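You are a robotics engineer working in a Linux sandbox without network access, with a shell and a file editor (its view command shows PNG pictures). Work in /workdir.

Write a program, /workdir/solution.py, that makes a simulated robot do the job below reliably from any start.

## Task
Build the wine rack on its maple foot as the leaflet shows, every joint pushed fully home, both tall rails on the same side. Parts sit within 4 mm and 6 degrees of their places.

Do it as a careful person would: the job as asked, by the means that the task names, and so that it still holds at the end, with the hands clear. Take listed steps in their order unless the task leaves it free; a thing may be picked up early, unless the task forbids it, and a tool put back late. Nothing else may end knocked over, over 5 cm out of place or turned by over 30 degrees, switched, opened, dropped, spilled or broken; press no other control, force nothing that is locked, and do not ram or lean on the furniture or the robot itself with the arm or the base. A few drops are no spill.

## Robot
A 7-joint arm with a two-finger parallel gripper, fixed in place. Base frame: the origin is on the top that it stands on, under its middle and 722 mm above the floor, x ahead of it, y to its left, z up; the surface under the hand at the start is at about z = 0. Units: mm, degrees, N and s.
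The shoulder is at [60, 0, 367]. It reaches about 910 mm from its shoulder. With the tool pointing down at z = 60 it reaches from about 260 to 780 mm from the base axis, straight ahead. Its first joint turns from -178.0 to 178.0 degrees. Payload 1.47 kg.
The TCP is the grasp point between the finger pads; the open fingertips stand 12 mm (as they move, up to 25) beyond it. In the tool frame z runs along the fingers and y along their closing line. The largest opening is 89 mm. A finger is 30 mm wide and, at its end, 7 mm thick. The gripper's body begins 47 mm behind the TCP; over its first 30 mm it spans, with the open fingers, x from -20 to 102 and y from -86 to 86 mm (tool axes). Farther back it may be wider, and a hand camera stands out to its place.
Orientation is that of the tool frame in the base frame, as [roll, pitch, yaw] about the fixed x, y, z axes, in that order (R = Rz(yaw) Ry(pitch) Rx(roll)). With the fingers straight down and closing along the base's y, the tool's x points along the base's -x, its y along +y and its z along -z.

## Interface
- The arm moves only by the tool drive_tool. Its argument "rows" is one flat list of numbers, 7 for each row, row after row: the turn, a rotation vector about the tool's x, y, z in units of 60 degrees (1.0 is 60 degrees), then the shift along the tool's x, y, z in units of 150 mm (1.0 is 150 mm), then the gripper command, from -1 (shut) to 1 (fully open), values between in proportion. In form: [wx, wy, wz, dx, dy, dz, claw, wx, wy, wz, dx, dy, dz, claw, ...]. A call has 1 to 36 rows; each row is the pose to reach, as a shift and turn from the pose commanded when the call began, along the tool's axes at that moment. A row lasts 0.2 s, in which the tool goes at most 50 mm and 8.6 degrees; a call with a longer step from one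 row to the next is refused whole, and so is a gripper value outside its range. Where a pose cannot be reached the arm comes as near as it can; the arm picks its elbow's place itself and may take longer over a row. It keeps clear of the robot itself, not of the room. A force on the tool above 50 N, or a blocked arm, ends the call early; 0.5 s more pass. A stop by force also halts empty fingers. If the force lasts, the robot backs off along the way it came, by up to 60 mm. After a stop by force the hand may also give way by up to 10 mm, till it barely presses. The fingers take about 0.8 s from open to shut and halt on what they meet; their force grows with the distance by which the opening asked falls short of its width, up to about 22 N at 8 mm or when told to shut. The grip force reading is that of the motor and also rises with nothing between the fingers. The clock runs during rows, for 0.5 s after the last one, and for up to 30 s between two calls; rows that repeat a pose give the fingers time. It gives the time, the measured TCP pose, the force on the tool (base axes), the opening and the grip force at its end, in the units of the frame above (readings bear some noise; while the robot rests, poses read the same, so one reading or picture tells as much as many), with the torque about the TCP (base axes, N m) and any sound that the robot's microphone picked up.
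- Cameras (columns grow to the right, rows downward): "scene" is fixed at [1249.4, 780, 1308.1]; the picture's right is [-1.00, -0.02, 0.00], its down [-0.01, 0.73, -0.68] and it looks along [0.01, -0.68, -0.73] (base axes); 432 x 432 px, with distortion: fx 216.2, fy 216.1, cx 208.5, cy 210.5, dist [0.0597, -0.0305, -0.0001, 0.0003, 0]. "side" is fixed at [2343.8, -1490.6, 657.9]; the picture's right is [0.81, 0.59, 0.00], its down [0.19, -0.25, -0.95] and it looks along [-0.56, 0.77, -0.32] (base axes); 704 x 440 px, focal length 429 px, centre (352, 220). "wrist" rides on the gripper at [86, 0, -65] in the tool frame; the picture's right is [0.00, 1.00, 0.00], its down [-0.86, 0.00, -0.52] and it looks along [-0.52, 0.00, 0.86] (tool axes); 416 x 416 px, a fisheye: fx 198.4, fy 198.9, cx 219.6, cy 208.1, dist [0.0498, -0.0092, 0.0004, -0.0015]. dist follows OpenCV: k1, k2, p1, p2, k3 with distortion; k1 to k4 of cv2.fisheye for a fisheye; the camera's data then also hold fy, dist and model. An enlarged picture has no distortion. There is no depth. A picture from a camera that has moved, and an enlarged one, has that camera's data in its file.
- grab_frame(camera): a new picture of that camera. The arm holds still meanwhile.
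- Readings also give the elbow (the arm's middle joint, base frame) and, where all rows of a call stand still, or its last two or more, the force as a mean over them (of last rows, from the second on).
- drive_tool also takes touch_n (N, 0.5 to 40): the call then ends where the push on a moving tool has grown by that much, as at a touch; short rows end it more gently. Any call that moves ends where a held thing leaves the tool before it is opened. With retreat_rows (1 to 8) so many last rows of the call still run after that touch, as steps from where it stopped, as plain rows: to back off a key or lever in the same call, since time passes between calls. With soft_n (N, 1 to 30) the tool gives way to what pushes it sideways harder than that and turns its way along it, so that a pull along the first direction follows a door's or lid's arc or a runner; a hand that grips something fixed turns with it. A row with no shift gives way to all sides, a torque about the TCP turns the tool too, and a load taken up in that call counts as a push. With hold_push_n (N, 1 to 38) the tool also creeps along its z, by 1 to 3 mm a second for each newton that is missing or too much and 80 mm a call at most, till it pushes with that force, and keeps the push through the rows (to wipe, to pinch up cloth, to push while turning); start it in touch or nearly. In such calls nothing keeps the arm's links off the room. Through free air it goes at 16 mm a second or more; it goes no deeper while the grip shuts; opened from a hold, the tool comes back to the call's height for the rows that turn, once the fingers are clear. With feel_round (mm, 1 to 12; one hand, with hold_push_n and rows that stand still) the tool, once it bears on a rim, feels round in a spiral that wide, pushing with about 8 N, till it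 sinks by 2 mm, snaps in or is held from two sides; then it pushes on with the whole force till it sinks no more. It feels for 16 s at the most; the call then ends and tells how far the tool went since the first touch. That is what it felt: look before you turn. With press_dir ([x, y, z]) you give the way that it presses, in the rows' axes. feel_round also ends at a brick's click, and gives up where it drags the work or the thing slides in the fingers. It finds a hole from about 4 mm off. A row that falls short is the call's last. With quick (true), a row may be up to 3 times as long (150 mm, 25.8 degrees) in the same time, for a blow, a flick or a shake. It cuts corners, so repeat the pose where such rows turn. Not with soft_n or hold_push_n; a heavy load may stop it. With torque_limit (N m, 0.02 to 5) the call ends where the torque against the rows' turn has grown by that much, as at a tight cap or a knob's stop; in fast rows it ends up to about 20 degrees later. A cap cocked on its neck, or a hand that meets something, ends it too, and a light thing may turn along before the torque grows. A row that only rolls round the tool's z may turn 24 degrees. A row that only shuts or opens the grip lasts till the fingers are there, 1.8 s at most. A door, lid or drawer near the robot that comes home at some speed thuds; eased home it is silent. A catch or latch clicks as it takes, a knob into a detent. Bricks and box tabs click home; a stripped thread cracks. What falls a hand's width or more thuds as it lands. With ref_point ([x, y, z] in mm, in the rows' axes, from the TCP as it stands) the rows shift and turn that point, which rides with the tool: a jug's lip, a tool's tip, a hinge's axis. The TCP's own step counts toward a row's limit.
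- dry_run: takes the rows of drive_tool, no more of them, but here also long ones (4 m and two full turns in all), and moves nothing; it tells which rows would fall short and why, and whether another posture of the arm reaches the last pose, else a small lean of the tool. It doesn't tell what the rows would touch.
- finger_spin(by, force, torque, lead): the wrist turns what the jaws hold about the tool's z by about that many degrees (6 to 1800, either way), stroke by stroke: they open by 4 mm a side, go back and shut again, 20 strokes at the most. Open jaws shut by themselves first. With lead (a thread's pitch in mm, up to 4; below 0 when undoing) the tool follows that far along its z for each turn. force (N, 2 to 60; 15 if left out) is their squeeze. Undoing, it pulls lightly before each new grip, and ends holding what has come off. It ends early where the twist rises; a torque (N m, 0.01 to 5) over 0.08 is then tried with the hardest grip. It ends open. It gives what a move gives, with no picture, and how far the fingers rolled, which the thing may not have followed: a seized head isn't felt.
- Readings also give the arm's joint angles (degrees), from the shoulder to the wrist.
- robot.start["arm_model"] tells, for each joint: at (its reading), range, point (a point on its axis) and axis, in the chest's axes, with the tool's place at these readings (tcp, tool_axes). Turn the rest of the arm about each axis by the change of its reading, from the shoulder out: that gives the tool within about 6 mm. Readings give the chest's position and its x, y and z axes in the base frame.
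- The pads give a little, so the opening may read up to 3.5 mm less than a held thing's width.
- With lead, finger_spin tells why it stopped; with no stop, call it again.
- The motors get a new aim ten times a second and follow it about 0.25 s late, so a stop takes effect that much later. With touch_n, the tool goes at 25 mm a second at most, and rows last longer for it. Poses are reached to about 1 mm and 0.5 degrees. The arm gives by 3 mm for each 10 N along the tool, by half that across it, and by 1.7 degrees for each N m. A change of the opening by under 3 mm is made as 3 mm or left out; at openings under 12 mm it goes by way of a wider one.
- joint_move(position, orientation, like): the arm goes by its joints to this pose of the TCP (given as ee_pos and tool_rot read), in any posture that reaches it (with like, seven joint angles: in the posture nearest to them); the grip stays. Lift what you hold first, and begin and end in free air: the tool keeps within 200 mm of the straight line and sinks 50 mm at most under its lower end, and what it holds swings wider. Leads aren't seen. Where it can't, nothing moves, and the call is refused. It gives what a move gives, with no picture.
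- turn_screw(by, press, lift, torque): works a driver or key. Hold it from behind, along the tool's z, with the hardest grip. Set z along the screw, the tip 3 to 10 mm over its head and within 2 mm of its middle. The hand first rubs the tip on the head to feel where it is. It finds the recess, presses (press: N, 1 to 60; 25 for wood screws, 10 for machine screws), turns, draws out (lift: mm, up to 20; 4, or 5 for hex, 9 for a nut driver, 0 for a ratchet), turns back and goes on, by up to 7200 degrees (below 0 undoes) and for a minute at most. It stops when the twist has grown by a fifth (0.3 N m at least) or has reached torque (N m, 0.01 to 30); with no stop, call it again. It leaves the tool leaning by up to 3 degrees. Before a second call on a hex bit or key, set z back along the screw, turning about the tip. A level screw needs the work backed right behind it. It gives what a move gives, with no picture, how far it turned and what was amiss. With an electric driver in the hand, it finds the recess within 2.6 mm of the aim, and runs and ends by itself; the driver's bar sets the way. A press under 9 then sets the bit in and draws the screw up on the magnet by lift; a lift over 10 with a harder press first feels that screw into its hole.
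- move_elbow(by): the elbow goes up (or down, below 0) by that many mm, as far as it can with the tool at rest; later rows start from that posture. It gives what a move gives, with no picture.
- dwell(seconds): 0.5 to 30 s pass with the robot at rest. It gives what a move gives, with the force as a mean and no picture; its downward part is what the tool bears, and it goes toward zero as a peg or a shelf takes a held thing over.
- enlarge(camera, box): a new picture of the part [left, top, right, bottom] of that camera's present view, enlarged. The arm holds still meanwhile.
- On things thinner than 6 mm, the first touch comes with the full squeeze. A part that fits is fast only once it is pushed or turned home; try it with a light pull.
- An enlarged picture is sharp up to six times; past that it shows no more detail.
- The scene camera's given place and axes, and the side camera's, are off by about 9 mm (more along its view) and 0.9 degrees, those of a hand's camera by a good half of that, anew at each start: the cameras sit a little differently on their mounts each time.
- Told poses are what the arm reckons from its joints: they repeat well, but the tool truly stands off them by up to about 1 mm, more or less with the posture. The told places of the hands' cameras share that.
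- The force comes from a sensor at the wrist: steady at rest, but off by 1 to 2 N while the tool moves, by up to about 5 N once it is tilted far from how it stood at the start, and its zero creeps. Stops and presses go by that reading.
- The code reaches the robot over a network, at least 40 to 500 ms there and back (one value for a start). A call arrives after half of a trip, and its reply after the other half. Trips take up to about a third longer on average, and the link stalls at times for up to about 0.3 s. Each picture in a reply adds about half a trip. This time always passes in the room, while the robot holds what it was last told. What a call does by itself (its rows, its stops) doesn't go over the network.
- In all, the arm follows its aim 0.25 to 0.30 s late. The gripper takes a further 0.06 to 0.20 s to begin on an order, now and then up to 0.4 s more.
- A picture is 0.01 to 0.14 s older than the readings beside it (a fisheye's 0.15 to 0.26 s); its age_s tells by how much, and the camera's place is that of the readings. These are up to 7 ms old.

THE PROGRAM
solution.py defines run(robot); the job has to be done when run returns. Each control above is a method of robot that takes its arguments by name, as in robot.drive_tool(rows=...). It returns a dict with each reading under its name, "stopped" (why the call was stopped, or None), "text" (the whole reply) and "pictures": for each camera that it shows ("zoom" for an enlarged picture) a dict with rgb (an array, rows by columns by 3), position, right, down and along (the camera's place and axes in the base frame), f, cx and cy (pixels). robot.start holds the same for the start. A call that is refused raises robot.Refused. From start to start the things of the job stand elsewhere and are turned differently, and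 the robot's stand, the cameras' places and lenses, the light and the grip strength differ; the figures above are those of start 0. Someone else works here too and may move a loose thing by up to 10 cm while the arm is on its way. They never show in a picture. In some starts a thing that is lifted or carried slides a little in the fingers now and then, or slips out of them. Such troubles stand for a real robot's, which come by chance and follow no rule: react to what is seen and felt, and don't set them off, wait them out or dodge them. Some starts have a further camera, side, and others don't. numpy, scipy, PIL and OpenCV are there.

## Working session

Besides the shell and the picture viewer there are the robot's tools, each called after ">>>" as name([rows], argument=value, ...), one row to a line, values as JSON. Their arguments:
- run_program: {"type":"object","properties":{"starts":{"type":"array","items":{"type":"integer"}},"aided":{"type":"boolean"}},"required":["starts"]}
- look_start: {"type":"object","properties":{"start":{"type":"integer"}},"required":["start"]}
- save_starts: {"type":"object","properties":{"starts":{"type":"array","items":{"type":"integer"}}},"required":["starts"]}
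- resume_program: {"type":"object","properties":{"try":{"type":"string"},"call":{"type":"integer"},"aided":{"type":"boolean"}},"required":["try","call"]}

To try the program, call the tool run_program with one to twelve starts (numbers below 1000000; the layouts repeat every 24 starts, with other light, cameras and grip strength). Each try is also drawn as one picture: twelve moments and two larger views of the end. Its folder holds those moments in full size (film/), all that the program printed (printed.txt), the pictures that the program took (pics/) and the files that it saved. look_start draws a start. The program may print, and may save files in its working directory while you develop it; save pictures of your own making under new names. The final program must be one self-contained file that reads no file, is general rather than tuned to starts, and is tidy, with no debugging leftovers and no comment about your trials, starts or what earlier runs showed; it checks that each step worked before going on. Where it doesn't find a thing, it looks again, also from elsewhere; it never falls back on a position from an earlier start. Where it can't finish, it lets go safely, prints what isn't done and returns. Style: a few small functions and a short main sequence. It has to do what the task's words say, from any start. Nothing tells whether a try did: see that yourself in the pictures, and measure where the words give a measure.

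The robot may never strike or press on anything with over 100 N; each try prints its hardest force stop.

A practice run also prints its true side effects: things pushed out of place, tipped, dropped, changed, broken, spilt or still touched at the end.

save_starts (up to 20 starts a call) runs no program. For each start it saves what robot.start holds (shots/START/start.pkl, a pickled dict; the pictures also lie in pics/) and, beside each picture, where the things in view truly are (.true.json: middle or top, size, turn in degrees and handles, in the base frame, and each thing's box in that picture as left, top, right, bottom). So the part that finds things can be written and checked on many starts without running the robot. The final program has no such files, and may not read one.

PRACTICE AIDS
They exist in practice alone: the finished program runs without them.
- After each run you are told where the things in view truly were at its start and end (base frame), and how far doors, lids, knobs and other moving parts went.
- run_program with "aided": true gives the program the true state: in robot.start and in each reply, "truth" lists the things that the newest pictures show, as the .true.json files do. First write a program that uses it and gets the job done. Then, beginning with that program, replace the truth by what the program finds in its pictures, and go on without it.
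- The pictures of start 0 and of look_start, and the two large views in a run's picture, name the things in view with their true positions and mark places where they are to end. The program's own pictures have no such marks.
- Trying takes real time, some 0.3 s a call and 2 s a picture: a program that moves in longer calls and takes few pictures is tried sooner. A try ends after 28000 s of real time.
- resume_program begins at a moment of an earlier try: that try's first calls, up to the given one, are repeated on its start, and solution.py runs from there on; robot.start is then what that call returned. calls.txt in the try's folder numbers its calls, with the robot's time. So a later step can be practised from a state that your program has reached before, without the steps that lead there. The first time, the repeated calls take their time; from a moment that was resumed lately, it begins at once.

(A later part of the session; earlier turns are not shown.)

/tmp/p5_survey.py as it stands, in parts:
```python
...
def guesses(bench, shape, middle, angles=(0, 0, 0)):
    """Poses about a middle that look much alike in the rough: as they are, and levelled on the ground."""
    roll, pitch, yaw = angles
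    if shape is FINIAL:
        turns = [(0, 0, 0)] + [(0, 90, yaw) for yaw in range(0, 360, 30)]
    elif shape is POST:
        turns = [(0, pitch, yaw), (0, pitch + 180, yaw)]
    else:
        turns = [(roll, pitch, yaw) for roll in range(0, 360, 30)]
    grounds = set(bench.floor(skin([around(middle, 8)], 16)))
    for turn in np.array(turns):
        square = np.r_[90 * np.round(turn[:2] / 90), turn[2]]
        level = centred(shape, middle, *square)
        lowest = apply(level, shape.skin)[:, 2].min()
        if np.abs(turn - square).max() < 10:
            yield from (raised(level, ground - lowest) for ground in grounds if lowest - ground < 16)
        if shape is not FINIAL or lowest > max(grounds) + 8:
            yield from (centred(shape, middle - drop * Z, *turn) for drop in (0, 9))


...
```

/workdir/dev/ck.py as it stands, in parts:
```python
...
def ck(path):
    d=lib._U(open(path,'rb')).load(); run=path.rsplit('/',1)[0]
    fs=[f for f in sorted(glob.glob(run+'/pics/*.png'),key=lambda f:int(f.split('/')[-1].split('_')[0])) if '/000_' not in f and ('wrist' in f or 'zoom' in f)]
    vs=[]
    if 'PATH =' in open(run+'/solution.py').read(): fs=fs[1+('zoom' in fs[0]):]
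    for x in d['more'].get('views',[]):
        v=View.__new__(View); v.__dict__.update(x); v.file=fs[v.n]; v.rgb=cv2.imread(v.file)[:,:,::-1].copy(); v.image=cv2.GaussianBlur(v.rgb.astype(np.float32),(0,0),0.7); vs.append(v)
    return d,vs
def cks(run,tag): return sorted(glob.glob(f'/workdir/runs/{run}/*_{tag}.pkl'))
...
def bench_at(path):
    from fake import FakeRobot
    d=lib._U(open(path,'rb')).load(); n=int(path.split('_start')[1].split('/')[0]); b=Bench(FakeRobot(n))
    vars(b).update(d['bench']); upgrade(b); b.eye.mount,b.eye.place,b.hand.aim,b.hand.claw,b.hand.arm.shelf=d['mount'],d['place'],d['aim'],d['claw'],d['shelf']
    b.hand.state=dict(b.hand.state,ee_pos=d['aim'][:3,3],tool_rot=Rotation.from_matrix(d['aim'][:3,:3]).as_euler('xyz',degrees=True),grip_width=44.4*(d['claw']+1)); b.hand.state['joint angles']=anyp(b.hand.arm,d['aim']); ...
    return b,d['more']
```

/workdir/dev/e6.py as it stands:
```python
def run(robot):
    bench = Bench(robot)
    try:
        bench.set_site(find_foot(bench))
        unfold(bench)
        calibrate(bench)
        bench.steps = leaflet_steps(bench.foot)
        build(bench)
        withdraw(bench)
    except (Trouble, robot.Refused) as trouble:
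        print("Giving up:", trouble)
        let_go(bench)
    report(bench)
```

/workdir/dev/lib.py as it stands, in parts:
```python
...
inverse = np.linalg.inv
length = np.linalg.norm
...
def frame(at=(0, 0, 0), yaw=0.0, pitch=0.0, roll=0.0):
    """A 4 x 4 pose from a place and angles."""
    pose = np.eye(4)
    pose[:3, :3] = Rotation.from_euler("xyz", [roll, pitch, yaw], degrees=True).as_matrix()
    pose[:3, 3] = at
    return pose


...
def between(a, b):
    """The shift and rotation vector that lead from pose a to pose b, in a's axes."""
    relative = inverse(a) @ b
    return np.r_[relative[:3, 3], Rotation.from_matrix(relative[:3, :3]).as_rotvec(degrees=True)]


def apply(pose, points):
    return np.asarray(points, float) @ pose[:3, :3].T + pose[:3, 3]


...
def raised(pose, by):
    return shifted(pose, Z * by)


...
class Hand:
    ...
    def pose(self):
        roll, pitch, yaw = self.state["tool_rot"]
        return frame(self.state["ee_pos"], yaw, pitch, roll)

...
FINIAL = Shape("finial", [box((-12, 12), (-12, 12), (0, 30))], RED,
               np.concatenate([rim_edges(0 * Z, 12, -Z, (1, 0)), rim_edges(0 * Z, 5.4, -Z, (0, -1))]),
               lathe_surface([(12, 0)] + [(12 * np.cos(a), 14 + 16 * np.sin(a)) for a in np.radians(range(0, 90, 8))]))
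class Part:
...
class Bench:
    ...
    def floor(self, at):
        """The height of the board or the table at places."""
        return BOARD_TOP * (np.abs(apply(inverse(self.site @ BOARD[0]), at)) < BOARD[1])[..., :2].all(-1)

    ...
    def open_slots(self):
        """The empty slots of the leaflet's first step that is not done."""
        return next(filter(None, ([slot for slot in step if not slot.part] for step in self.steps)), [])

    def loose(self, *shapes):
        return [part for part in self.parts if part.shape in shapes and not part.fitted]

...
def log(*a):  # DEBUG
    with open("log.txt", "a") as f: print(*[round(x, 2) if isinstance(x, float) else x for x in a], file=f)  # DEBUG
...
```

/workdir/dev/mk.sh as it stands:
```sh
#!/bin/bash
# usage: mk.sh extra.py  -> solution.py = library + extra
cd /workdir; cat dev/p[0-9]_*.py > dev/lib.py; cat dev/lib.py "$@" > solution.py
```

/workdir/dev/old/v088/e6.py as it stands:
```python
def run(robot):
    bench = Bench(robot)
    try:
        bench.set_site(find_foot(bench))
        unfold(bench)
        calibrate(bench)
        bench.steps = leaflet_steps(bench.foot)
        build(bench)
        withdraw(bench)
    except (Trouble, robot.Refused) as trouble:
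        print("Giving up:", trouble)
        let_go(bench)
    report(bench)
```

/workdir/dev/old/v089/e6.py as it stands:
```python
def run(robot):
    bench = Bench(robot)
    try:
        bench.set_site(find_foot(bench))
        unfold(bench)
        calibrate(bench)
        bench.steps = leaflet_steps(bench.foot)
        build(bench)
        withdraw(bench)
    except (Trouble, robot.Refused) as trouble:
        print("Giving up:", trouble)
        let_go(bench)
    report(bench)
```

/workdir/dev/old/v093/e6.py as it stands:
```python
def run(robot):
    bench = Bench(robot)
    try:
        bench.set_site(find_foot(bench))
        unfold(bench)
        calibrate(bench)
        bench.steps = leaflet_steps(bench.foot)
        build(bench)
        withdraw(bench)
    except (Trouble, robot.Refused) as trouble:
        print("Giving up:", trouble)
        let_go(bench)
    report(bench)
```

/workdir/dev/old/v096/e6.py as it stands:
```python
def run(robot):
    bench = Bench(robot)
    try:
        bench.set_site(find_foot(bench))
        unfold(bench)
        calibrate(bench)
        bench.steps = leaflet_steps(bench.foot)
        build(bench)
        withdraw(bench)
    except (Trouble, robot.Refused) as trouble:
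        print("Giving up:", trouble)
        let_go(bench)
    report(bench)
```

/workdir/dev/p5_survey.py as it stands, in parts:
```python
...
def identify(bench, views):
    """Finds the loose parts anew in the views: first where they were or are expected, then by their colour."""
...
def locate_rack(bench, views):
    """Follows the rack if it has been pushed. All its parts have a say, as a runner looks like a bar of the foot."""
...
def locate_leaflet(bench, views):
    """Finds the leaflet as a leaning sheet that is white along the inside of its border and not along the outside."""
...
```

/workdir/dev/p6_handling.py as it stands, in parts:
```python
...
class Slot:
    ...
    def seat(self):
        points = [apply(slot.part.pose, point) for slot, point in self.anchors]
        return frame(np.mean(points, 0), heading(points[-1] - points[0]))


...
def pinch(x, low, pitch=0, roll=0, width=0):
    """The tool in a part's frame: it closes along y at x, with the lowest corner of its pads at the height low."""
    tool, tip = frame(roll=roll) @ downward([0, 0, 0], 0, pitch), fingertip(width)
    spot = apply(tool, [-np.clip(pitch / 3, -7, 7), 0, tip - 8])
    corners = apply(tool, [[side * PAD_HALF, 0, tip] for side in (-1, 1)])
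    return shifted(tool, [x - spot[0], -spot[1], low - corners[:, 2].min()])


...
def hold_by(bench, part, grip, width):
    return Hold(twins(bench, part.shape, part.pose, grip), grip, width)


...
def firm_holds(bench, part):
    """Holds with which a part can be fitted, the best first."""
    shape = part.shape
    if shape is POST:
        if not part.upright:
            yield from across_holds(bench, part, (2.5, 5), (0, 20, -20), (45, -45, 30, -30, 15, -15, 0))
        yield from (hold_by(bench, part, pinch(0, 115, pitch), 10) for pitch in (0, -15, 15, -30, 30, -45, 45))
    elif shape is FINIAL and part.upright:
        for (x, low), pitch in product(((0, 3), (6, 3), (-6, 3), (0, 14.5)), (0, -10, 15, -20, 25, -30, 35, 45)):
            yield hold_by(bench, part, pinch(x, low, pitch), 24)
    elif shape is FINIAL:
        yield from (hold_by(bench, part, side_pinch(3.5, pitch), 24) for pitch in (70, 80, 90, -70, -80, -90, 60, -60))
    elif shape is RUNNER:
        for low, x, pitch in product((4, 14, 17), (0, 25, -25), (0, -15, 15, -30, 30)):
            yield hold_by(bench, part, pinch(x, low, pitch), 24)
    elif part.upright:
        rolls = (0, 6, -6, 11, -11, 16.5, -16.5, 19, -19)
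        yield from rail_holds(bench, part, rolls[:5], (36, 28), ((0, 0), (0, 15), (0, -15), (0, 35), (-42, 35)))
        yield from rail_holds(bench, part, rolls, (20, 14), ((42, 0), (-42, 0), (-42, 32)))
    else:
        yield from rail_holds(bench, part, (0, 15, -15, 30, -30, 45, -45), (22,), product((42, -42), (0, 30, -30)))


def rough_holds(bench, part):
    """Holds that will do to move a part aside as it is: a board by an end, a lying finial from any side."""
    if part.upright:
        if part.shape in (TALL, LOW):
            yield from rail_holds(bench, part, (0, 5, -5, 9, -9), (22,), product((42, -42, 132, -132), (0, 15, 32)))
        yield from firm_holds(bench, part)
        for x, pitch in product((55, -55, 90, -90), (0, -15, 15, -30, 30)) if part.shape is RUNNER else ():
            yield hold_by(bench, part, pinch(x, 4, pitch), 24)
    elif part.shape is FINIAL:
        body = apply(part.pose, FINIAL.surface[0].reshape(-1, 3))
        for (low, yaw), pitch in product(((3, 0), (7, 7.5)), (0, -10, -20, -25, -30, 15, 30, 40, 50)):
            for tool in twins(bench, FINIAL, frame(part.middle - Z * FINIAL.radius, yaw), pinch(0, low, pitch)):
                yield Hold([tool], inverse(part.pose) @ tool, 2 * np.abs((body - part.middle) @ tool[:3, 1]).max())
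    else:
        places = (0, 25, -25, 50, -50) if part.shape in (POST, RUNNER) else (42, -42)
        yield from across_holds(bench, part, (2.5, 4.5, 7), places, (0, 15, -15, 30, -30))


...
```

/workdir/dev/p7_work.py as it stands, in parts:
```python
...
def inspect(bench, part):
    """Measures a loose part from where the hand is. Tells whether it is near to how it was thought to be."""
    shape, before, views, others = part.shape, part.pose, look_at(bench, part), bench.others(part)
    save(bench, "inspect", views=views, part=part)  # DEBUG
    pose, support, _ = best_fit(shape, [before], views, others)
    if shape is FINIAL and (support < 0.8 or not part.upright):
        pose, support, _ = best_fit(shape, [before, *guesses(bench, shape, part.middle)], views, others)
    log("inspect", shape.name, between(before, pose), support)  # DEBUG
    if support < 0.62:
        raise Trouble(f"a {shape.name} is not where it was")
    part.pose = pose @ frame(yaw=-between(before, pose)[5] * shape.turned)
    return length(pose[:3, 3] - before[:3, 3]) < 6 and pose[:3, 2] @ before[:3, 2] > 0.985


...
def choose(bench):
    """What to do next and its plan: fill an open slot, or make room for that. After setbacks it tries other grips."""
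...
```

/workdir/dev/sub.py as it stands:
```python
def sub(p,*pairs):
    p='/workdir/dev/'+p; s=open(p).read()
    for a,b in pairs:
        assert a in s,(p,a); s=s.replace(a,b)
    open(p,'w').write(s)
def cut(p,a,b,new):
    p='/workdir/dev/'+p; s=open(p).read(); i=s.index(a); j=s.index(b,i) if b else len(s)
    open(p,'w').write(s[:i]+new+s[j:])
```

```bash
cd /workdir; for r in runs/0[789]?_start*; do n=${r##*start}; if [ $((n%24)) = 14 ]; then echo == $r; grep "^===== fin\|^----- fin\|TROUBLE" $r/log.txt | sed 's/  */ /g' | cut -c1-150 | head -7; fi; done; sed -n '1,/^=====/p' runs/097_start3110/log.txt | grep -v "^sighting\|^foot" | cut -c1-150; sed -n '1,94p' dev/p5_survey.py
```

```text
== runs/080_start3014
----- finial [-144. 156. 2.] True [ -0.42 0. -29.73 -0. -10. 0. ] 28 35 0 28 55 0 200.1
===== finial [206. 40. -1.] False [-18.65 0. -25.97 0. 70. -0. ] 28 55 0 34 55 0 611.5
===== finial [202. 39. 3.] True [ 6.34 1.7 -30.55 -1.96 14.91 14.91] 34 55 0 30 55 0 618.7
===== finial [162. 106. 16.] True [ -0.36 -0.21 -29.73 2.62 -9.77 29.92] 40 55 0 30 55 0 652.3
===== finial [202. 152. 3.] True [ 0.63 -0. -31.54 38.96 0. -175.73] 40 55 0 40 55 0 686.2
===== finial [ 31. -237. 14.] True [ -3.6 -0.97 -31.67 -4.58 34.8 14.53] 40 55 0 40 55 0 735.6
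== runs/088_start3038
----- finial [-144. 156. 3.] True [ -0.42 0. -29.73 0. -10. -0. ] 28 35 0 28 55 0 180.9
TROUBLE 204.1 [ 29. 82. 110.] the arm was stopped on its way: the held thing left the tool; the commanded pose is now the measured one
TROUBLE 446.0 [ 0. -128. 218.] a runner does not sit in the fingers as it should
TROUBLE 540.8 [ 85. 201. 170.] the arm was stopped on its way: the held thing left the tool; the commanded pose is now the measured one
===== finial [204. 38. 3.] True [ 0.42 -0. -29.73 -15.69 0. -179.32] 28 35 0 28 55 0 781.1
===== finial [163. 106. 16.] True [ -0.36 -0.21 -29.73 2.62 -9.77 29.92] 40 55 0 30 55 0 822.6
===== finial [203. 152. 4.] True [ 0.63 0. -31.54 38.96 0. -175.73] 40 55 0 40 55 0 856.0
== runs/089_start3038
TROUBLE 133.0 [ 59. 1. 140.] a tall rail has turned in the fingers
----- finial [-144. 156. 3.] True [ -0.42 -0. -29.73 -0. -10. 0. ] 28 35 0 40 55 0 290.8
===== finial [204. 38. 3.] True [ 0.42 0. -29.73 -15.69 0. -179.32] 40 35 0 28 55 0 650.6
===== finial [163. 106. 16.] True [ -0.36 -0.21 -29.73 2.62 -9.77 29.92] 40 55 0 28 55 0 694.2
===== finial [203. 152. 3.] True [ 0.63 0. -31.54 38.96 0. -175.73] 28 55 0 40 55 0 727.7
===== finial [121. 295. 14.] True [ -0.97 3.6 -31.67 22.86 29.8 -72.51] 40 55 0 40 55 0 772.2
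TROUBLE 811.8 [-91. 133. 219.] a finial has turned in the fingers
== runs/090_start3062
----- finial [-144. 156. 2.] True [ -0.42 -0. -29.73 -0. -10. -0. ] 28 35 0 40 55 0 205.9
===== finial [163. 106. 16.] True [ -0.36 -0.21 -29.73 2.62 -9.77 29.92] 40 55 0 30 55 0 614.9
===== finial [203. 152. 2.] True [ 2.19 -0. -31.72 -0. -30. -0. ] 40 55 0 40 55 0 656.5
===== finial [121. 295. 14.] True [ 0. 0. -27.5 -0. 0. -45. ] 40 55 0 40 55 0 694.3
----- finial [206. 39. -3.] False [ -17.73 0.04 -15.44 -134.68 5.18 -113.15] 42 55 0 42 55 0 745.0
===== finial [205. 38. 3.] True [ 11.01 -6.36 -30.93 -57.99 15.54 140. ] 28 35 0 40 55 0 759.1
== runs/095_start3086
----- finial [-145. 156. 2.] True [ -0.42 -0. -29.73 0. -10. -0. ] 28 35 0 40 55 0 260.6
===== finial [162. 106. 16.] True [ -0.36 -0.21 -29.73 2.62 -9.77 29.92] 40 55 0 34 55 0 860.9
===== finial [203. 153. 3.] True [ 0.63 0. -31.54 38.96 0. -175.73] 40 55 0 40 55 0 908.7
===== finial [121. 295. 14.] True [ 0. 0. -27.5 0. 0. -45. ] 40 55 0 40 55 0 955.3
----- finial [206. 39. -2.] False [ -17.73 0.09 -15.43 -130.78 11.12 -109.84] 45 55 0 45 55 0 1006.0
===== finial [205. 38. 3.] True [ 9.4 -2.52 -31.67 -49.79 6.55 157.91] 30 55 0 40 55 0 1023.0
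== runs/097_start3110
----- finial [-144. 156. 2.] True [ -6. 0. -27.5 0. 0. 0. ] 40 35 0 28 55 0 194.3
===== finial [163. 106. 16.] True [ -0.36 -0.21 -29.73 2.62 -9.77 29.92] 40 55 0 34 55 0 615.9
===== finial [203. 151. 2.] True [ 2.19 0. -31.72 0. -30. -0. ] 40 55 0 40 55 0 655.8
===== finial [121. 295. 14.] True [ -0. -0. -27.5 -0. -0. -0. ] 40 55 0 40 55 0 690.1
TROUBLE 727.4 [ -93. -129. 228.] no finial is to be had
TROUBLE 780.0 [ 17. 281. 220.] no finial is to be had
===== finial [204. 38. 1.] True [ -0.97 -3.6 -43.17 -22.86 29.8 72.51] 28 55 0 40 55 0 843.8
mount [ 0.21  2.16  3.35 -0.03 -0.06  0.25] foot [ 344.6  -391.15   12.  ] -0.11 worst 0.2
rack [-0.03  0.05  0.    0.    0.   -0.04] [0.93 0.93 0.61 0.65 0.75 0.66]
leaflet [-220.    -50.    -12.     -1.88  -26.96   -7.85] 399.0 192
seen runner [ 30.03 247.06  -1.1    0.08   0.05  -0.06] [ 375.09 -144.14   10.9 ] 0.92
seen runner [ 30.07 190.23  -0.76   0.09   0.04   0.  ] [ 375.02 -200.98   11.24] 0.92
seen post [135.13 368.43   2.39   0.02   0.1    0.  ] [480.41 -22.97  14.39] 0.9
seen tall rail [  29.7  -194.71   -0.35   -0.02    0.17   -0.04] [ 373.93 -585.91   11.65] 0.88
seen post [ 64.99 368.42   2.17  -0.02   0.14   0.  ] [410.28 -22.85  14.17] 0.87
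seen tall rail [  29.81 -306.82    0.06   -0.08    0.15    0.  ] [ 373.83 -698.02   12.06] 0.85
seen low rail [  29.65 -250.4    -1.16   -0.02    0.08    0.07] [ 373.78 -641.6    10.84] 0.81
seen low rail [  30.22 -362.44   -1.24   -0.01    0.05    0.08] [ 374.14 -753.65   10.76] 0.79
seen post [ -5.34 368.75   1.65   0.06   0.15  -0.  ] [339.95 -22.39  13.65] 0.79
seen post [-75.23 368.56   2.41  -0.05   0.17  -0.  ] [270.05 -22.45  14.41] 0.79
swarm finial [493.15 642.99  11.36   0.    -0.86  72.12] 0.34
  fit 0.83 [203.44 151.31 -12.92  -0.05  -0.01   0.11]
swarm finial [452.61 597.77  25.8    0.    -3.42 162.65] 0.32
  fit 0.99 [163.3  106.01   0.63  -0.02  -0.15   0.11]
swarm finial [495.1  527.43  12.78   0.   -13.59 -91.66] 0.31
  fit 0.66 [ 204.12   38.74   14.09    0.17 -179.85    0.03]
swarm finial [145.33 645.02  14.84   0.    38.26   0.24] 0.22
  fit 0.94 [-143.63  156.16  -13.02   -0.05   -0.02    0.11]
seen finial [163.3  106.01   0.63  -0.02  -0.15   0.11] [ 508.09 -285.44   12.63] 0.99
seen finial [-143.63  156.16  -13.02   -0.05   -0.02    0.11] [ 201.26 -234.72   -1.02] 0.94
seen finial [203.44 151.31 -12.92  -0.05  -0.01   0.11] [ 548.32 -240.22   -0.92] 0.83
seen finial [ 204.12   38.74   14.09    0.17 -179.85    0.03] [ 548.79 -352.79   26.09] 0.66
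===== tall rail [  30. -195.   34.] True [ -0.   -0.  -55.1   0.   -0.    0. ] 28 55 0 28 55 0 82.6
# ---------------------------------------------------------------- finding the loose parts

KIT = {TALL: 2, LOW: 2, RUNNER: 2, POST: 4, FINIAL: 4}
STATIONS = ((30, -280), (30, -100), (100, 100), (100, 280), (-60, 200), (60, 380), (-120, 330))
SEARCHED = box((-290, 260), (-490, 460), (-BOARD_TOP, 1 - BOARD_TOP))
VOXELS = (110, 190, 42)
POST_HOLES = [(x, 368, 2) for x in (-75, -5, 65, 135)]


def centred(shape, middle, roll=0, pitch=0, yaw=0):
    return frame(middle, yaw, pitch, roll) @ frame(-shape.centre)


def guesses(bench, shape, middle, angles=(0, 0, 0)):
    """Poses about a middle that look much alike in the rough: as they are, and levelled on the ground."""
    roll, pitch, yaw = angles
    if shape is FINIAL:
        turns = [(0, 0, 0), (0, 180, 0)] + [(0, 90, yaw) for yaw in range(0, 360, 30)]
    elif shape is POST:
        turns = [(0, pitch, yaw), (0, pitch + 180, yaw)]
    else:
        turns = [(roll, pitch, yaw) for roll in range(0, 360, 30)]
    grounds = set(bench.floor(skin([around(middle, 8)], 16)))
    for turn in np.array(turns):
        square = np.r_[90 * np.round(turn[:2] / 90), turn[2]]
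        level = centred(shape, middle, *square)
        lowest = apply(level, shape.skin)[:, 2].min()
        if np.abs(turn - square).max() < 10:
            yield from (raised(level, ground - lowest) for ground in grounds if lowest - ground < 16)
        if shape is not FINIAL or lowest > max(grounds) + 8:
            yield from (centred(shape, middle - drop * Z, *turn) for drop in (0, 9))


def best_fit(shape, poses, views, others=(), play=1.5):
    """The best of several guesses at a resting part's pose, refined. play is the doubt in the height of a level one."""
    def slack(pose):
        upward = np.abs(pose[2, :3]) > 0.9995
        doubts = np.r_[np.where(upward, play, 4), np.where(upward, 15 if shape.turned else 2, play / 3)]
        return (doubts if upward.any() else np.array([4, 4, 4, 8, 8, 4])) * [1, 1, 1, 1, 1, not shape.turned]
    for reaches in ((7, 5, 3), (2, 1, 1)):
        fits = sorted((refine(shape, pose, views, slack(pose), reaches, others, shape.centre) for pose in poses),
                      key=lambda fit: -fit.evidence)
        poses = [fit.pose for fit in fits[:5]]
    return fits[0]


def missing(bench, shape):
    return KIT[shape] - sum(part.shape is shape for part in bench.parts)


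def admit(bench, sightings, least):
    """Adds the best supported sightings that do not lie inside a known part."""
    for shape, (pose, support, _) in sorted(sightings, key=lambda sighting: -sighting[1].support):
        core = apply(pose, np.outer([-0.5, -0.25, 0, 0.25, 0.5], X * shape.skin[:, 0].max()) + Z * shape.height * 0.7)
        if support > least and missing(bench, shape) and clear(core, bench.others(), 2):
            sunk = bench.floor(pose[:3, 3]) - apply(pose, shape.skin)[:, 2].min()
            bench.parts.append(Part(shape, raised(pose, np.clip(sunk, 0, 2) * (not shape.turned))))
            log("seen", shape.name, between(bench.site, pose), pose[:3, 3], support)  # DEBUG


def proud_poses(slot):
    """A seat, and poses in which a part stands proud of it; a rail may do so with either end, also beside its notch."""
    poses = [raised(slot.seat, proud) for proud in (0, 6, 12, 20, 30)]
    ends = [[0, 0, 0], [0, 0, 13], [0, 10, 13], [0, -10, 13]] if slot.shape in (TALL, LOW) else []
    for a, b in permutations(np.array(ends), 2):
        _, yaw, climb = np.degrees((b - a) / (2 * BAR_Y))
        poses.append(slot.seat @ frame((a + b) / 2, yaw, -climb))
    return poses


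def expected_sightings(bench, views):
    """Fits of boards that stand on their edges, of posts in their holder, and of parts in their seats."""
    area = moved_boxes(bench.site, [SEARCHED])[0]
    places = [(shape, [pose]) for shape in (TALL, LOW, RUNNER) if missing(bench, shape)
              for base in (BOARD_TOP, 0) for pose, _ in by_edges(shape, views, area, base, 5)]
    places += [(POST, [bench.site @ frame(hole)]) for hole in POST_HOLES if missing(bench, POST)]
    places += [(slot.shape, proud_poses(slot)) for slot in bench.open_slots()]
    return [(shape, best_fit(shape, poses, views, bench.others(), 0.5)) for shape, poses in places]


def colour_ratios(bench, views, grid):
    """Green over red and blue over red at the points of a grid in each view, relative to the board's grey."""
    board = level_grid(moved_boxes(bench.site, [BOARD])[0], BOARD_TOP + 1)[::4, ::4]
    samples = [view.sample(view.project(board))[view.shows(board, bench.others())] for view in views]
    grey = np.median(np.concatenate(samples), 0)
    for view in views:
        colours = (view.sample(view.project(grid.reshape(-1, *grid.shape[-2:]))).reshape(grid.shape) + 1) / grey
        yield colours[..., 1:] / colours[..., :1]


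def colour_volume(bench, views, ratios, grid, hue):
    """How well the views agree, from 0 to 1, that something unknown of a hue is at the points of a grid.
    That hue tells nothing where a known thing of the same hue, or the room beyond the table, lies behind."""
    tinted = ((ratios > hue[0]) & (ratios < hue[1])).all(-1)
```

```bash
cd /workdir; cat dev/p2_shapes.py | sed -n '1,144p'; sed -n '/^def best_fit/,/^def level_grid/p' dev/p5_survey.py dev/p3_vision.py | head -5
```

```text
# ---------------------------------------------------------------- the parts
# A part's origin is the middle of its underside, x runs along it and z is up.
# An edge is a set of rows: point, tangent, and the normals of the two faces that meet there.

def spaced(a, b, gap=3.0):
    count = max(1, round(length(b - a) / gap))
    return a + np.outer((np.arange(count) + 0.5) / count, b - a)


def edge_rows(points, tangent, face, other):
    return np.stack(np.broadcast_arrays(points, tangent, face, other), 1)


def moved_edges(pose, edges):
    turned = edges @ pose[:3, :3].T
    turned[:, 0] += pose[:3, 3]
    return turned


def slab_edges(profile, thickness):
    """The edges of a board that is cut to a profile in x and z."""
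    corners = np.array([[x, 0, z] for x, z in profile], float)
    runs = unit(np.diff(corners, axis=0))
    faces, half, rows = np.cross(runs, Y), Y * thickness / 2, []
    for i, (run, face) in enumerate(zip(runs, faces)):
        rows += [edge_rows(spaced(corners[i], corners[i + 1]) + side * half, run, face, side * Y) for side in (-1, 1)]
        if i and faces[i - 1] @ run < -0.5:
            rows.append(edge_rows(spaced(corners[i] - 0.8 * half, corners[i] + 0.8 * half, 1.5), Y, faces[i - 1], face))
    return np.concatenate(rows)


def radials(gap):
    angles = np.radians(np.arange(0, 360, gap))
    return np.c_[np.cos(angles), np.sin(angles), 0 * angles]


def rim_edges(centre, radius, face, wall):
    """A level circle between a flat face and a round wall, whose normal is given as outward and upward."""
    out = radials(7.5 if radius > 8 else 15)
    return edge_rows(centre + radius * out, np.cross(Z, out), face, out * wall[0] + Z * wall[1])


def lathe_surface(*profiles):
    """Points and normals, ring by ring, of a part that is turned to profiles of radius and height."""
    rings = []
    for corners in map(np.array, profiles):
        for a, b in zip(corners, corners[1:]):
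            inward, up = unit(b - a)
            rings += [[radius * radials(6) + z * Z, up * radials(6) - inward * Z] for radius, z in spaced(a, b)]
    return np.swapaxes(rings, 0, 1)


def mirrored(corners):
    return [(-x, z) for x, z in corners[::-1]]


def rail_edges(height, half, depth):
    radius = (half ** 2 + depth ** 2) / (2 * depth)
    angles = np.linspace(-1, 1, 13) * np.arcsin(half / radius)
    top = [(x + radius * np.sin(a), height - depth + radius * (1 - np.cos(a)))
           for x, a in product((-84.6, 0, 84.6), angles)]
    end = [(144.7, height), (152.7, height - 8.5), (152.7, 0), (144, 0), (144, 13), (116, 13), (116, 0), (0, 0)]
    return slab_edges(mirrored(end) + top + end, 12)


def bar_edges():
    end = [(53.5, 26), (53.5, 13), (66.5, 13), (66.5, 26), (110, 26), (110, 0), (0, 0)]
    holes = [rim_edges([x, 0, 13 + 13 * up], 5.5, up * Z, (0, up)) for x, up in product((-93, 93), (-1, 1))]
    return np.concatenate([slab_edges(mirrored(end) + end, 24), *holes])


class Shape:
    """Boxes to keep clear of, and what to see a part by: its hue, its edges and, if it is turned, its round surface."""

    def __init__(self, name, boxes, hue=None, edges=None, surface=None):
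        self.name, self.boxes, self.hue, self.edges, self.surface = name, boxes, hue, edges, surface
        self.skin, self.turned = skin(boxes, 8), surface is not None
        self.height, self.radius = self.skin[:, 2].max(), self.skin[:, 1].max()
        self.centre = Z * self.height / 2

    @property
    def top_edges(self):
        return self.edges[self.edges[:, 0, 2] > self.height - 0.2]

    def outline(self, eye, up):
        """Points, tangents and outward directions of the edges and contours that the eye sees, in the part's frame.
        The lower edges of a board are left out, as they lie among its shadows."""
        facing = np.einsum("nij,nj->ni", self.edges[:, 2:], unit(eye - self.edges[:, 0]))
        out = unit(self.edges[:, 2:].sum(1))
        grazing = (facing.min(1) >= 0.02) & (facing.min(1) <= 0.1)
        seen = (facing.max(1) > 0.12) & ~grazing & (self.turned | (out @ up > -0.3))
        rows = [np.stack([self.edges[seen, 0], self.edges[seen, 1], out[seen]])]
        if self.turned:
            front = np.pad((self.surface[1] * (eye - self.surface[0])).sum(2) > 0, ((1, 1), (0, 0)), "edge")
            within = front[2:] & front[:-2] & (np.roll(front, 1, 1) & np.roll(front, -1, 1))[1:-1]
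            points, normals = self.surface[:, front[1:-1] & ~within]
            rows.append([points, unit(np.cross(normals, eye - points)), normals])
        return np.concatenate(rows, 1)


# A hue is the least and the most of green over red and of blue over red, where the board counts as grey.
RED, WALNUT, MAPLE = ((0, 0), (0.63, 0.7)), ((0.5, 0), (0.87, 0.9)), ((0.92, 0.79), (1, 0.93))
RAIL_X, POST_X, BAR_Y, STOREY = 60, 93, 130, 121
TALL = Shape("tall rail", [box((-153, 153), (-6, 6), (0, 66.6))], WALNUT, rail_edges(66.6, 16, 14.6))
LOW = Shape("low rail", [box((-153, 153), (-6, 6), (0, 47))], WALNUT, rail_edges(47, 31.7, 13.7))
RUNNER = Shape("runner", [box((-110, 110), (-12, 12), (0, 26))], MAPLE, bar_edges())
BAR = Shape("bar of the foot", RUNNER.boxes, MAPLE, RUNNER.top_edges)
SPINE = box((-25, 25), (-118, 118), (0, 14))
FOOT = Shape("foot", [box((-110, 110), (y - 12, y + 12), (0, 26)) for y in (-BAR_Y, BAR_Y)] + [SPINE],
             MAPLE, np.concatenate([moved_edges(frame(y * Y), BAR.edges) for y in (-BAR_Y, BAR_Y)]))
POST = Shape("post", [box((-11.3, 11.3), (-11.3, 11.3), (16, 111)), box((-5, 5), (-5, 5), (0, 150))], WALNUT,
             np.concatenate([rim_edges(16 * Z, 9.9, -Z, (1, 0)), rim_edges(111 * Z, 9.9, Z, (1, 0)),
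                             rim_edges(150 * Z, 3.2, Z, (0.83, 0.55))]),
             lathe_surface([(9.8, 16), (11.3, 63.5), (9.8, 111)], [(4.9, 122), (4.9, 146)]))
FINIAL = Shape("finial", [box((-12, 12), (-12, 12), (0, 30))], RED,
               np.concatenate([rim_edges(0 * Z, 12, -Z, (1, 0)), rim_edges(0 * Z, 5.4, -Z, (0, -1))]),
               lathe_surface([(12, 0)] + [(12 * np.cos(a), 14 + 16 * np.sin(a)) for a in np.radians(range(0, 90, 8))]))


class Part:
    def __init__(self, shape, pose):
        self.shape, self.pose, self.fitted = shape, pose, False

    @property
    def boxes(self):
        return moved_boxes(self.pose, self.shape.boxes)

    @property
    def skin(self):
        return apply(self.pose, self.shape.skin)

    @property
    def middle(self):
        return apply(self.pose, self.shape.centre)

    @property
    def upright(self):
        return self.pose[2, 2] > 0.9


def boxes_of(parts):
    return [b for part in parts for b in part.boxes]


def best_fit(shape, poses, views, others=(), play=1.5):
    """The best of several guesses at a resting part's pose, refined. play is the doubt in the height of a level one."""
    def slack(pose):
        upward = np.abs(pose[2, :3]) > 0.9995
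        doubts = np.r_[np.where(upward, play, 4), np.where(upward, 15 if shape.turned else 2, play / 3)]
```

```bash
cd /workdir; python - <<'E'
import glob,re
for f in sorted(glob.glob('runs/0[6789]?_start*/log.txt')):
    L=open(f).read().splitlines()
    for i,l in enumerate(L):
        if l.startswith(('===== finial','----- finial')) and ' True ' in l:
            v=[float(x) for x in re.findall(r'\[(.*?)\]',l)[1].split()]
            if v[2]<-35:
                nxt=[]
                for m in L[i+1:]:
                    if m.startswith(('=====','-----')): break
                    if m.startswith(('gripped','lifted','TROUBLE','verify','set down')): nxt.append(' '.join(m.split()[:2]) if not m.startswith('TROUBLE') else m[-50:])
                print(f.split('/')[1],re.sub(' +',' ',l)[:105],nxt[:4])
E
grep -n "def shows" -B22 -A12 dev/p3_vision.py
```

```text
080_start3002 ===== finial [-66. 412. 0.] True [ 0.16 0.61 -43.04 22.86 17.54 -103.12] 30 55 28 34 55 -42 646.8 ['gripped 23.2', 'lifted 23.2', 'verify [-0.6']
080_start3015 ===== finial [-124. 335. 12.] True [ 1.55 -1.55 -43.22 -11.78 -28.43 -43.95] 40 55 0 34 55 0 651.5 ['gripped 23.7', 'lifted 23.7', '3. -130.  228.] a finial has turned in the fingers', '130.  228.] there is no place to put down a finial']
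088_start3034 ===== finial [121. 247. 12.] True [ -3.23 1.86 -43.17 9.16 34.19 -29.05] 40 55 0 40 55 0 722.4 ['gripped 23.2', 'lifted 23.2', 'verify [']
090_start3055 ----- finial [-144. 159. 2.] True [ -0.54 -0.31 -42.65 5.24 -19.54 29.69] 40 35 0 30 55 0 201.8 ['gripped 23.2', 'lifted 23.2', 'set down']
095_start3079 ----- finial [-144. 160. 2.] True [ -0.54 -0.31 -42.65 5.24 -19.54 29.69] 40 35 0 34 55 0 218.6 ['gripped 23.2', 'lifted 23.2', 'set down']
097_start3110 ===== finial [204. 38. 1.] True [ -0.97 -3.6 -43.17 -22.86 29.8 72.51] 28 55 0 40 55 0 843.8 ['gripped 0.0', 'lifted 0.0', '.7 [199.  59.  80.] a finial is not in the fingers', 'UBLE 926.2 [ 11. 391. 220.] no finial is to be had']
097_start3112 ===== finial [122. 248. 13.] True [ -0.97 3.6 -43.17 22.86 29.8 -72.51] 40 55 0 40 55 0 880.4 ['gripped 21.1', 'lifted 19.6', 'verify [']
097_start3127 ----- finial [-145. 160. 2.] True [ -0.54 -0.31 -42.65 5.24 -19.54 29.69] 40 35 0 30 55 0 209.9 ['gripped 23.0', 'lifted 23.0', 'set down']
8-
9-class View:
10-    """A picture with its lens, the camera's pose, and the boxes that block its sight."""
11-
12-    def __init__(self, picture, camera, blockers):
13-        self.image = cv2.GaussianBlur(picture["rgb"].astype(np.float32), (0, 0), 0.7)
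14-        self.camera, self.blockers = camera, blockers
15-        self.focal = np.array([picture["f"], picture.get("fy", picture["f"])])
16-        self.centre = np.array([picture["cx"], picture["cy"]]) - 0.5
17-        self.fisheye = list(picture["dist"]) if picture.get("model") == "fisheye" else None
18-
19-    def project(self, points, camera=None):
20-        camera = self.camera if camera is None else camera
21-        local = (points - camera[:3, 3]) @ camera[:3, :3]
22-        if self.fisheye is None:
23-            scale = 1 / np.maximum(local[..., 2], 1e-3)
24-        else:
25-            radius = np.maximum(np.hypot(local[..., 0], local[..., 1]), 1e-6)
26-            angle = np.minimum(np.arctan2(radius, local[..., 2]), 1.6)
27-            scale = angle * np.polyval([*self.fisheye[::-1], 1], angle ** 2) / radius
28-        return local[..., :2] * scale[..., None] * self.focal + self.centre
29-
30:    def shows(self, points, others=()):
31-        eye, pixels = self.camera[:3, 3], self.project(points)
32-        seen = ((pixels > 3) & (pixels < np.array(self.image.shape[1::-1]) - 4)).all(-1)
33-        seen &= unit(points - eye) @ self.camera[:3, 2] > 0.48
34-        seen[seen] = ~hidden(eye, points[seen], [*self.blockers, *others])
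35-        return seen
36-
37-    def covers(self, grid):
38-        """What it shows of a grid, judged at every third point."""
39-        coarse = self.shows(grid[1::3, 1::3]).astype(np.uint8)
40-        return cv2.resize(coarse, grid.shape[1::-1], interpolation=cv2.INTER_NEAREST)
41-
42-    def sample(self, pixels):
```

```bash
cd /workdir/dev; export OMP_NUM_THREADS=1 OPENBLAS_NUM_THREADS=1; python - <<'E'
from sub import sub
sub('p5_survey.py',
('turns = [(0, 0, 0), (0, 180, 0)] + [(0, 90, yaw)','turns = [(0, 0, 0)] + [(0, 90, yaw)'),
('''def admit(bench, sightings, least):''','''def settled(bench, shape, pose):
    """A pose in which a part is lifted a little if it seems sunk in the ground; its box does not tell that if it is
    round and lies."""
    sunk = bench.floor(pose[:3, 3]) - apply(pose, shape.skin)[:, 2].min()
    return raised(pose, np.clip(sunk, 0, 3) * (not shape.turned or pose[2, 2] > 0.99))


def admit(bench, sightings, least):'''),
('''            sunk = bench.floor(pose[:3, 3]) - apply(pose, shape.skin)[:, 2].min()
            bench.parts.append(Part(shape, raised(pose, np.clip(sunk, 0, 2) * (not shape.turned))))
''','''            bench.parts.append(Part(shape, settled(bench, shape, pose)))
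'''))
sub('p7_work.py',
('''    part.pose = pose @ frame(yaw=-between(before, pose)[5] * shape.turned)
''','''    part.pose = settled(bench, shape, pose) @ frame(yaw=-between(before, pose)[5]) if shape.turned else pose
'''))
E
cd ..; dev/mk.sh dev/e6.py; cd dev; cat > t73.py <<'E'
from ck import *
# first survey again, and the plan for the last finial
for run,t in (('097_start3110','07'),('097_start3123','06')):
    f=cks(run,'survey')[0]; b,_=bench_at(f); d,vs=ck(f)
    lib.log=lambda *a: print(*a) if a[0]=='seen' and a[1]=='finial' else None
    locate_rack(b,vs); locate_leaflet(b,vs); identify(b,vs)
    fin=[p for p in b.loose(FINIAL)]
    f2=[f for f in cks(run,'fit') if f.split('/')[-1].startswith(t)][-1 if t=='06' else 0]; print(f2)
    b2,_=bench_at(f2); old=b2.loose(FINIAL)
    for p in old: p.pose=min(fin,key=lambda q:length(q.middle-p.middle)).pose
    print(len(old),len(b2.open_slots())); t0=time.time()
    action,plan=choose(b2); part,hold,taking,leaving=plan
    print(action.__name__,apply(inverse(b2.site),part.middle).round(),between(frame(roll=180), inverse(part.pose) @ taking.tool).round(),taking[1:4],leaving[1:4],round(time.time()-t0))
E
python -W ignore t73.py
```

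```text
seen finial [163.3  106.01   0.63  -0.02  -0.15   0.11] [ 508.09 -285.44   12.63] 0.988929889298893
seen finial [-143.63  156.16  -13.02   -0.05   -0.02    0.11] [ 201.26 -234.72   -1.02] 0.9363295880149812
seen finial [203.44 151.31 -12.92  -0.05  -0.01   0.11] [ 548.32 -240.22   -0.92] 0.8326359832635983
seen finial [203.32  38.05 -13.81  -0.02   0.01   0.11] [ 547.99 -353.48   -1.81] 0.7672413793103449
/workdir/runs/097_start3110/0727.4_fit.pkl
1 1
assemble [203.  38.   3.] [ -1.  -4. -43. -23.  30.  73.] (40, 55, 0) (40, 55, 0) 4
seen finial [-51.57 314.56   1.78  -0.06   0.26 -45.08] [258.27 154.35  13.78] 0.9734748010610079
seen finial [182.15 382.87   1.6    0.16   0.06 -45.08] [374.94 368.07  13.6 ] 0.9621848739495799
seen finial [120.58 183.71   1.43   0.13   0.05 -45.08] [472.49 183.83  13.43] 0.9537953795379538
seen finial [-116.6   235.75    1.13   -0.02    0.12  -45.08] [268.15  52.65  13.13] 0.936026936026936
/workdir/runs/097_start3123/0657.4_fit.pkl
1 1
assemble [-117.  236.   16.] [ -0.   0. -31. -16.   9. 119.] (40, 55, -28) (28, 55, 42) 16
```

```bash
cd /workdir/dev; export OMP_NUM_THREADS=1 OPENBLAS_NUM_THREADS=1; python - <<'E'
from sub import sub
sub('p6_handling.py',
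('''        for (x, low), pitch in product(((0, 3), (6, 3), (-6, 3), (0, 14.5)), (0, -10, 15, -20, 25, -30, 35, 45)):
            yield hold_by(bench, part, pinch(x, low, pitch), 24)
''','''        for x, pitch in product((0, 6, -6), (0, -10, 15, -20, 25, -30, 35, 45)):
            yield hold_by(bench, part, pinch(x, 3, pitch), 24)
'''),
('''    """Holds that will do to move a part aside as it is: a board by an end, a lying finial from any side."""''',
'''    """Holds that will do to move a part aside as it is: a board by an end, a finial by its dome or as it lies."""'''),
('''            yield hold_by(bench, part, pinch(x, 4, pitch), 24)
''','''            yield hold_by(bench, part, pinch(x, 4, pitch), 24)
        for pitch in (0, -10, 15, -20, 25, -30, 35, 45) if part.shape is FINIAL else ():
            yield hold_by(bench, part, pinch(0, 14.5, pitch), 24)
'''))
E
cd ..; dev/mk.sh dev/e6.py; cd dev; python -W ignore t73.py | grep -v seen; cat > t74.py <<'E'
from ck import *
lib.log=lambda *a: None
# every finial of a layout as the last one, with only the post nearest to the robot left
seen=set()
for run in sorted(glob.glob('/workdir/runs/09[0356]_start*'))[::-1]:
    n=int(run.split('start')[1])%24
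    if n in seen or n%2!=int(sys.argv[1]): continue
    L=[l for l in open(run+'/log.txt') if l.startswith(('===== fin','----- fin'))]
    L0=[l for l in open(run+'/log.txt') if l.startswith(('===== low','===== tall'))]
    t=next(float(l.split()[-1]) for l in L if float(l.split()[-1])>float(L0[-1].split()[-1]))
    f=min(glob.glob(run+'/*_fit.pkl'),key=lambda f:abs(float(f.split('/')[-1].split('_')[0])-t))
    b,_=bench_at(f)
    if len(b.loose(FINIAL))<4: continue
    seen.add(n)
    for k in range(4):
        b,_=bench_at(f); fin=b.loose(FINIAL); keep=fin.pop(k); keep.pose=settled(b,FINIAL,keep.pose)
        slots=sorted(b.open_slots(),key=lambda s:-length(s.seat[:2,3]))
        for p,s in zip(fin,slots): p.pose,p.fitted,s.part=s.seat,True,p
        t0=time.time()
        try:
            action,plan=choose(b); part,hold,taking,leaving=plan
            print(n,apply(inverse(b.site),keep.middle).round(),keep.upright,action.__name__,*((between(frame(roll=180), inverse(part.pose) @ taking.tool).round()[2],taking[1:4],leaving[1:4]) if action is not drag else ()),round(time.time()-t0),flush=True)
        except Trouble as e: print(n,apply(inverse(b.site),keep.middle).round(),keep.upright,'TROUBLE',e,flush=True)
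E
(timeout 560 python -W ignore t74.py 0 > /tmp/r0.txt 2>&1 &); timeout 540 python -W ignore t74.py 1 > /tmp/r1.txt 2>&1; sleep 2; cat /tmp/r0.txt /tmp/r1.txt | sed 's/  */ /g'
```

```text
/workdir/runs/097_start3110/0727.4_fit.pkl
1 1
assemble [203.  38.   3.] [   0.    0.  -30.  -16.    0. -179.] (40, 35, 0) (28, 55, -28) 4
/workdir/runs/097_start3123/0657.4_fit.pkl
1 1
assemble [-117.  236.   16.] [ -0.   0. -31. -16.   9. 119.] (40, 55, -28) (28, 55, 42) 14
12 [-29. 323. 15.] True assemble -28.0 (40, 55, -42) (40, 35, -42) 6
12 [-86. 293. 16.] True assemble -30.0 (40, 55, -42) (28, 55, -42) 7
12 [-131. 289. 13.] True assemble -31.0 (40, 55, -42) (30, 55, -28) 8
12 [-110. 229. 15.] True assemble -30.0 (40, 55, -28) (28, 55, -42) 7
10 [140. 316. 15.] True assemble -32.0 (34, 55, 0) (40, 55, 0) 2
10 [171. 161. 15.] True assemble -32.0 (34, 55, 0) (40, 55, 0) 3
10 [185. 283. 15.] True assemble -32.0 (40, 55, 0) (40, 55, 0) 2
10 [207. 69. -0.] False assemble -26.0 (40, 55, 0) (34, 55, 0) 1
8 [170. 131. 15.] True assemble -32.0 (40, 55, 0) (40, 55, 0) 2
8 [-143. 292. 3.] True assemble -31.0 (40, 55, -28) (30, 55, -28) 4
8 [-85. 294. 15.] True assemble -32.0 (40, 55, 0) (40, 55, 0) 4
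8 [ 33. 434. -3.] False park -15.0 (39, 55, 0) (51, 55, 0) 1
6 [142. 140. 16.] True assemble -31.0 (34, 55, 0) (30, 55, 0) 2
6 [171. 285. 16.] True assemble -31.0 (40, 55, 0) (30, 55, 0) 3
6 [141. 26. 15.] True assemble -31.0 (40, 55, 0) (30, 55, 0) 3
6 [-80. 308. 15.] True assemble -30.0 (40, 55, 0) (28, 55, -42) 5
4 [-125. 249. 15.] True assemble -30.0 (40, 55, -28) (28, 55, -28) 4
4 [173. 220. 15.] True assemble -32.0 (40, 55, 0) (40, 55, 0) 2
4 [151. 38. 15.] True assemble -32.0 (40, 55, 0) (40, 55, 0) 2
4 [202. 380. 3.] True assemble -32.0 (40, 55, 0) (40, 55, 0) 1
0 [-97. 328. 15.] True assemble -31.0 (40, 35, -42) (28, 55, -42) 7
0 [181. 232. 15.] True assemble -32.0 (40, 55, 0) (40, 55, 0) 2
0 [-190. 274. -1.] False park -17.0 (52, 55, 0) (52, 55, 0) 2
0 [110. 305. 15.] True assemble -32.0 (40, 55, 0) (40, 55, 0) 2
22 [161. 145. 15.] True assemble -32.0 (40, 55, 0) (40, 55, 0) 2
22 [-130. 288. 15.] True assemble -31.0 (40, 55, -42) (28, 55, -42) 9
22 [ 30. 296. 10.] False park -15.0 (52, 55, 0) (52, 55, 0) 2
22 [ 76. 308. 15.] True assemble -32.0 (40, 55, 0) (40, 55, 0) 3
16 [169. 273. 16.] True assemble -32.0 (40, 55, 0) (40, 55, 0) 2
16 [121. 286. 15.] True assemble -32.0 (40, 55, 0) (40, 55, 0) 1
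16 [ 79. 315. 16.] True assemble -32.0 (40, 55, 0) (40, 55, 0) 1
16 [ 28. 295. 11.] False assemble -26.0 (40, 55, 0) (40, 55, 0) 1
14 [162. 106. 16.] True assemble -32.0 (40, 55, 0) (40, 55, 0) 2
14 [121. 295. 15.] True assemble -32.0 (40, 55, 0) (40, 55, 0) 2
14 [203. 153. 3.] True assemble -32.0 (40, 55, 0) (40, 55, 0) 4
14 [206. 39. -2.] False park -15.0 (45, 55, 0) (45, 55, 0) 3
20 [187. 171. 16.] True assemble -31.0 (40, 55, 0) (30, 55, 0) 3
20 [ 10. 413. 3.] True assemble -30.0 (28, 55, 0) (28, 55, -28) 4
20 [188. 241. 16.] True assemble -32.0 (40, 55, 0) (40, 55, 0) 2
20 [-162. 379. -2.] False park -14.0 (43, 55, 42) (43, 55, -28) 4
2 [ 41. 320. 15.] True assemble -32.0 (40, 55, 0) (40, 55, 0) 3
2 [-65. 412. 3.] True assemble -31.0 (40, 35, 0) (30, 55, -28) 4
2 [-106. 211. 15.] True assemble -28.0 (30, 55, -42) (40, 55, -42) 5
2 [177. 381. 15.] True assemble -32.0 (40, 55, 0) (40, 55, 0) 1
18 [175. 212. 15.] True assemble -32.0 (40, 55, 0) (40, 55, 0) 2
18 [183. 339. 15.] True assemble -32.0 (40, 55, 0) (40, 55, 0) 2
18 [189. 84. 15.] True assemble -32.0 (40, 55, 0) (40, 55, 0) 2
18 [-158. 289. -3.] False park -15.0 (50, 55, 0) (50, 55, 0) 2
11 [-129. 291. 15.] True assemble -31.0 (40, 55, 42) (28, 55, 42) 8
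11 [183. 164. 15.] True assemble -31.0 (40, 55, 0) (30, 55, 0) 2
11 [144. 91. 15.] True assemble -31.0 (40, 55, 0) (30, 55, 0) 1
11 [182. 344. 15.] True assemble -31.0 (40, 55, 0) (30, 55, 0) 1
9 [161. 144. 15.] True assemble -32.0 (40, 55, 0) (40, 55, 0) 2
9 [-125. 288. 15.] True assemble -30.0 (40, 35, -42) (28, 55, -28) 6
9 [153. 231. 15.] True assemble -32.0 (40, 55, 0) (40, 55, 0) 2
9 [-138. 410. 3.] True assemble -31.0 (40, 55, -42) (30, 55, -28) 4
7 [-125. 251. 15.] True assemble -31.0 (40, 55, -28) (28, 55, 42) 11
7 [145. 116. 15.] True assemble -31.0 (40, 55, 0) (30, 55, 0) 2
7 [ 90. 296. 15.] True assemble -31.0 (40, 55, 0) (30, 55, 0) 2
7 [133. 325. 15.] True assemble -31.0 (28, 55, 0) (30, 55, 0) 2
5 [158. 147. 15.] True assemble -31.0 (40, 55, 0) (30, 55, 0) 4
5 [180. 373. 15.] True assemble -31.0 (40, 55, 0) (30, 55, 0) 4
5 [189. 232. 15.] True assemble -31.0 (40, 55, 0) (30, 55, 0) 3
5 [172. 93. 15.] True assemble -31.0 (40, 55, 0) (30, 55, 0) 3
3 [120. 185. 15.] True assemble -31.0 (40, 55, 0) (30, 55, 0) 2
3 [-52. 316. 16.] True assemble -30.0 (34, 55, 0) (28, 55, -42) 6
3 [-117. 237. 15.] True assemble -31.0 (40, 55, -28) (28, 55, 42) 10
3 [183. 386. 15.] True assemble -31.0 (28, 55, 0) (30, 55, 0) 1
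1 [ -5. 305. 15.] True assemble -30.0 (40, 55, 0) (28, 55, -42) 8
1 [170. 282. 16.] True assemble -31.0 (40, 55, 0) (30, 55, 0) 3
1 [-77. 271. 15.] True assemble -30.0 (40, 55, 0) (28, 55, -42) 8
1 [-62. 324. 15.] True assemble -30.0 (30, 55, 0) (28, 55, -42) 8
17 [-109. 275. 15.] True assemble -30.0 (40, 55, -28) (28, 55, -28) 7
17 [167. 185. 15.] True assemble -32.0 (30, 55, 0) (40, 55, 0) 3
17 [157. -15. 15.] True assemble -32.0 (40, 55, 0) (40, 55, 0) 2
17 [ 80. 425. -2.] False assemble -26.0 (28, 55, 0) (40, 55, 0) 0
13 [-50. 290. 15.] True assemble -28.0 (40, 55, -42) (40, 55, -42) 7
13 [ 38. 326. 15.] True assemble -32.0 (40, 55, 0) (40, 55, 0) 2
13 [147. 138. 15.] True assemble -32.0 (40, 55, 0) (40, 55, 0) 1
13 [-157. 412. -1.] False park -13.0 (44, 55, 0) (44, 55, 0) 2
23 [162. 113. 16.] True assemble -31.0 (40, 55, 0) (30, 55, 0) 2
23 [111. 289. 15.] True assemble -31.0 (40, 55, 0) (30, 55, 0) 2
23 [154. 317. 16.] True assemble -31.0 (40, 55, 0) (30, 55, 0) 2
23 [ 59. 292. 11.] False assemble -26.0 (40, 55, 0) (40, 35, 0) 1
21 [-29. 239. 15.] True assemble -28.0 (40, 55, 0) (40, 55, -42) 7
21 [ 91. 267. 15.] True assemble -32.0 (40, 55, 0) (40, 55, 0) 2
21 [-187. 280. -0.] False park -15.0 (46, 55, 0) (46, 55, 0) 2
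21 [ 29. 238. 15.] True assemble -32.0 (40, 55, 0) (40, 55, 0) 2
19 [-80. 254. 16.] True assemble -30.0 (40, 55, 0) (28, 55, -42) 6
19 [104. 276. 16.] True assemble -31.0 (40, 55, 0) (30, 55, 0) 2
19 [113. 226. 15.] True assemble -31.0 (40, 55, 0) (30, 55, 0) 2
19 [165. 17. 15.] True assemble -31.0 (40, 55, 0) (30, 55, 0) 2
15 [ -9. 293. 16.] True assemble -30.0 (40, 55, 0) (28, 55, -42) 8
15 [171. 190. 16.] True assemble -31.0 (40, 55, 0) (30, 55, 0) 3
15 [141. 40. 16.] True assemble -31.0 (34, 55, 0) (30, 55, 0) 2
15 [-123. 334. 15.] True assemble -31.0 (30, 55, 42) (28, 55, 42) 7
```

```bash
cd /workdir; mkdir -p dev/old/v098; cp dev/p[0-9]_*.py dev/e6.py dev/old/v098/; dev/mk.sh dev/e6.py
```

```text
(no output)
```

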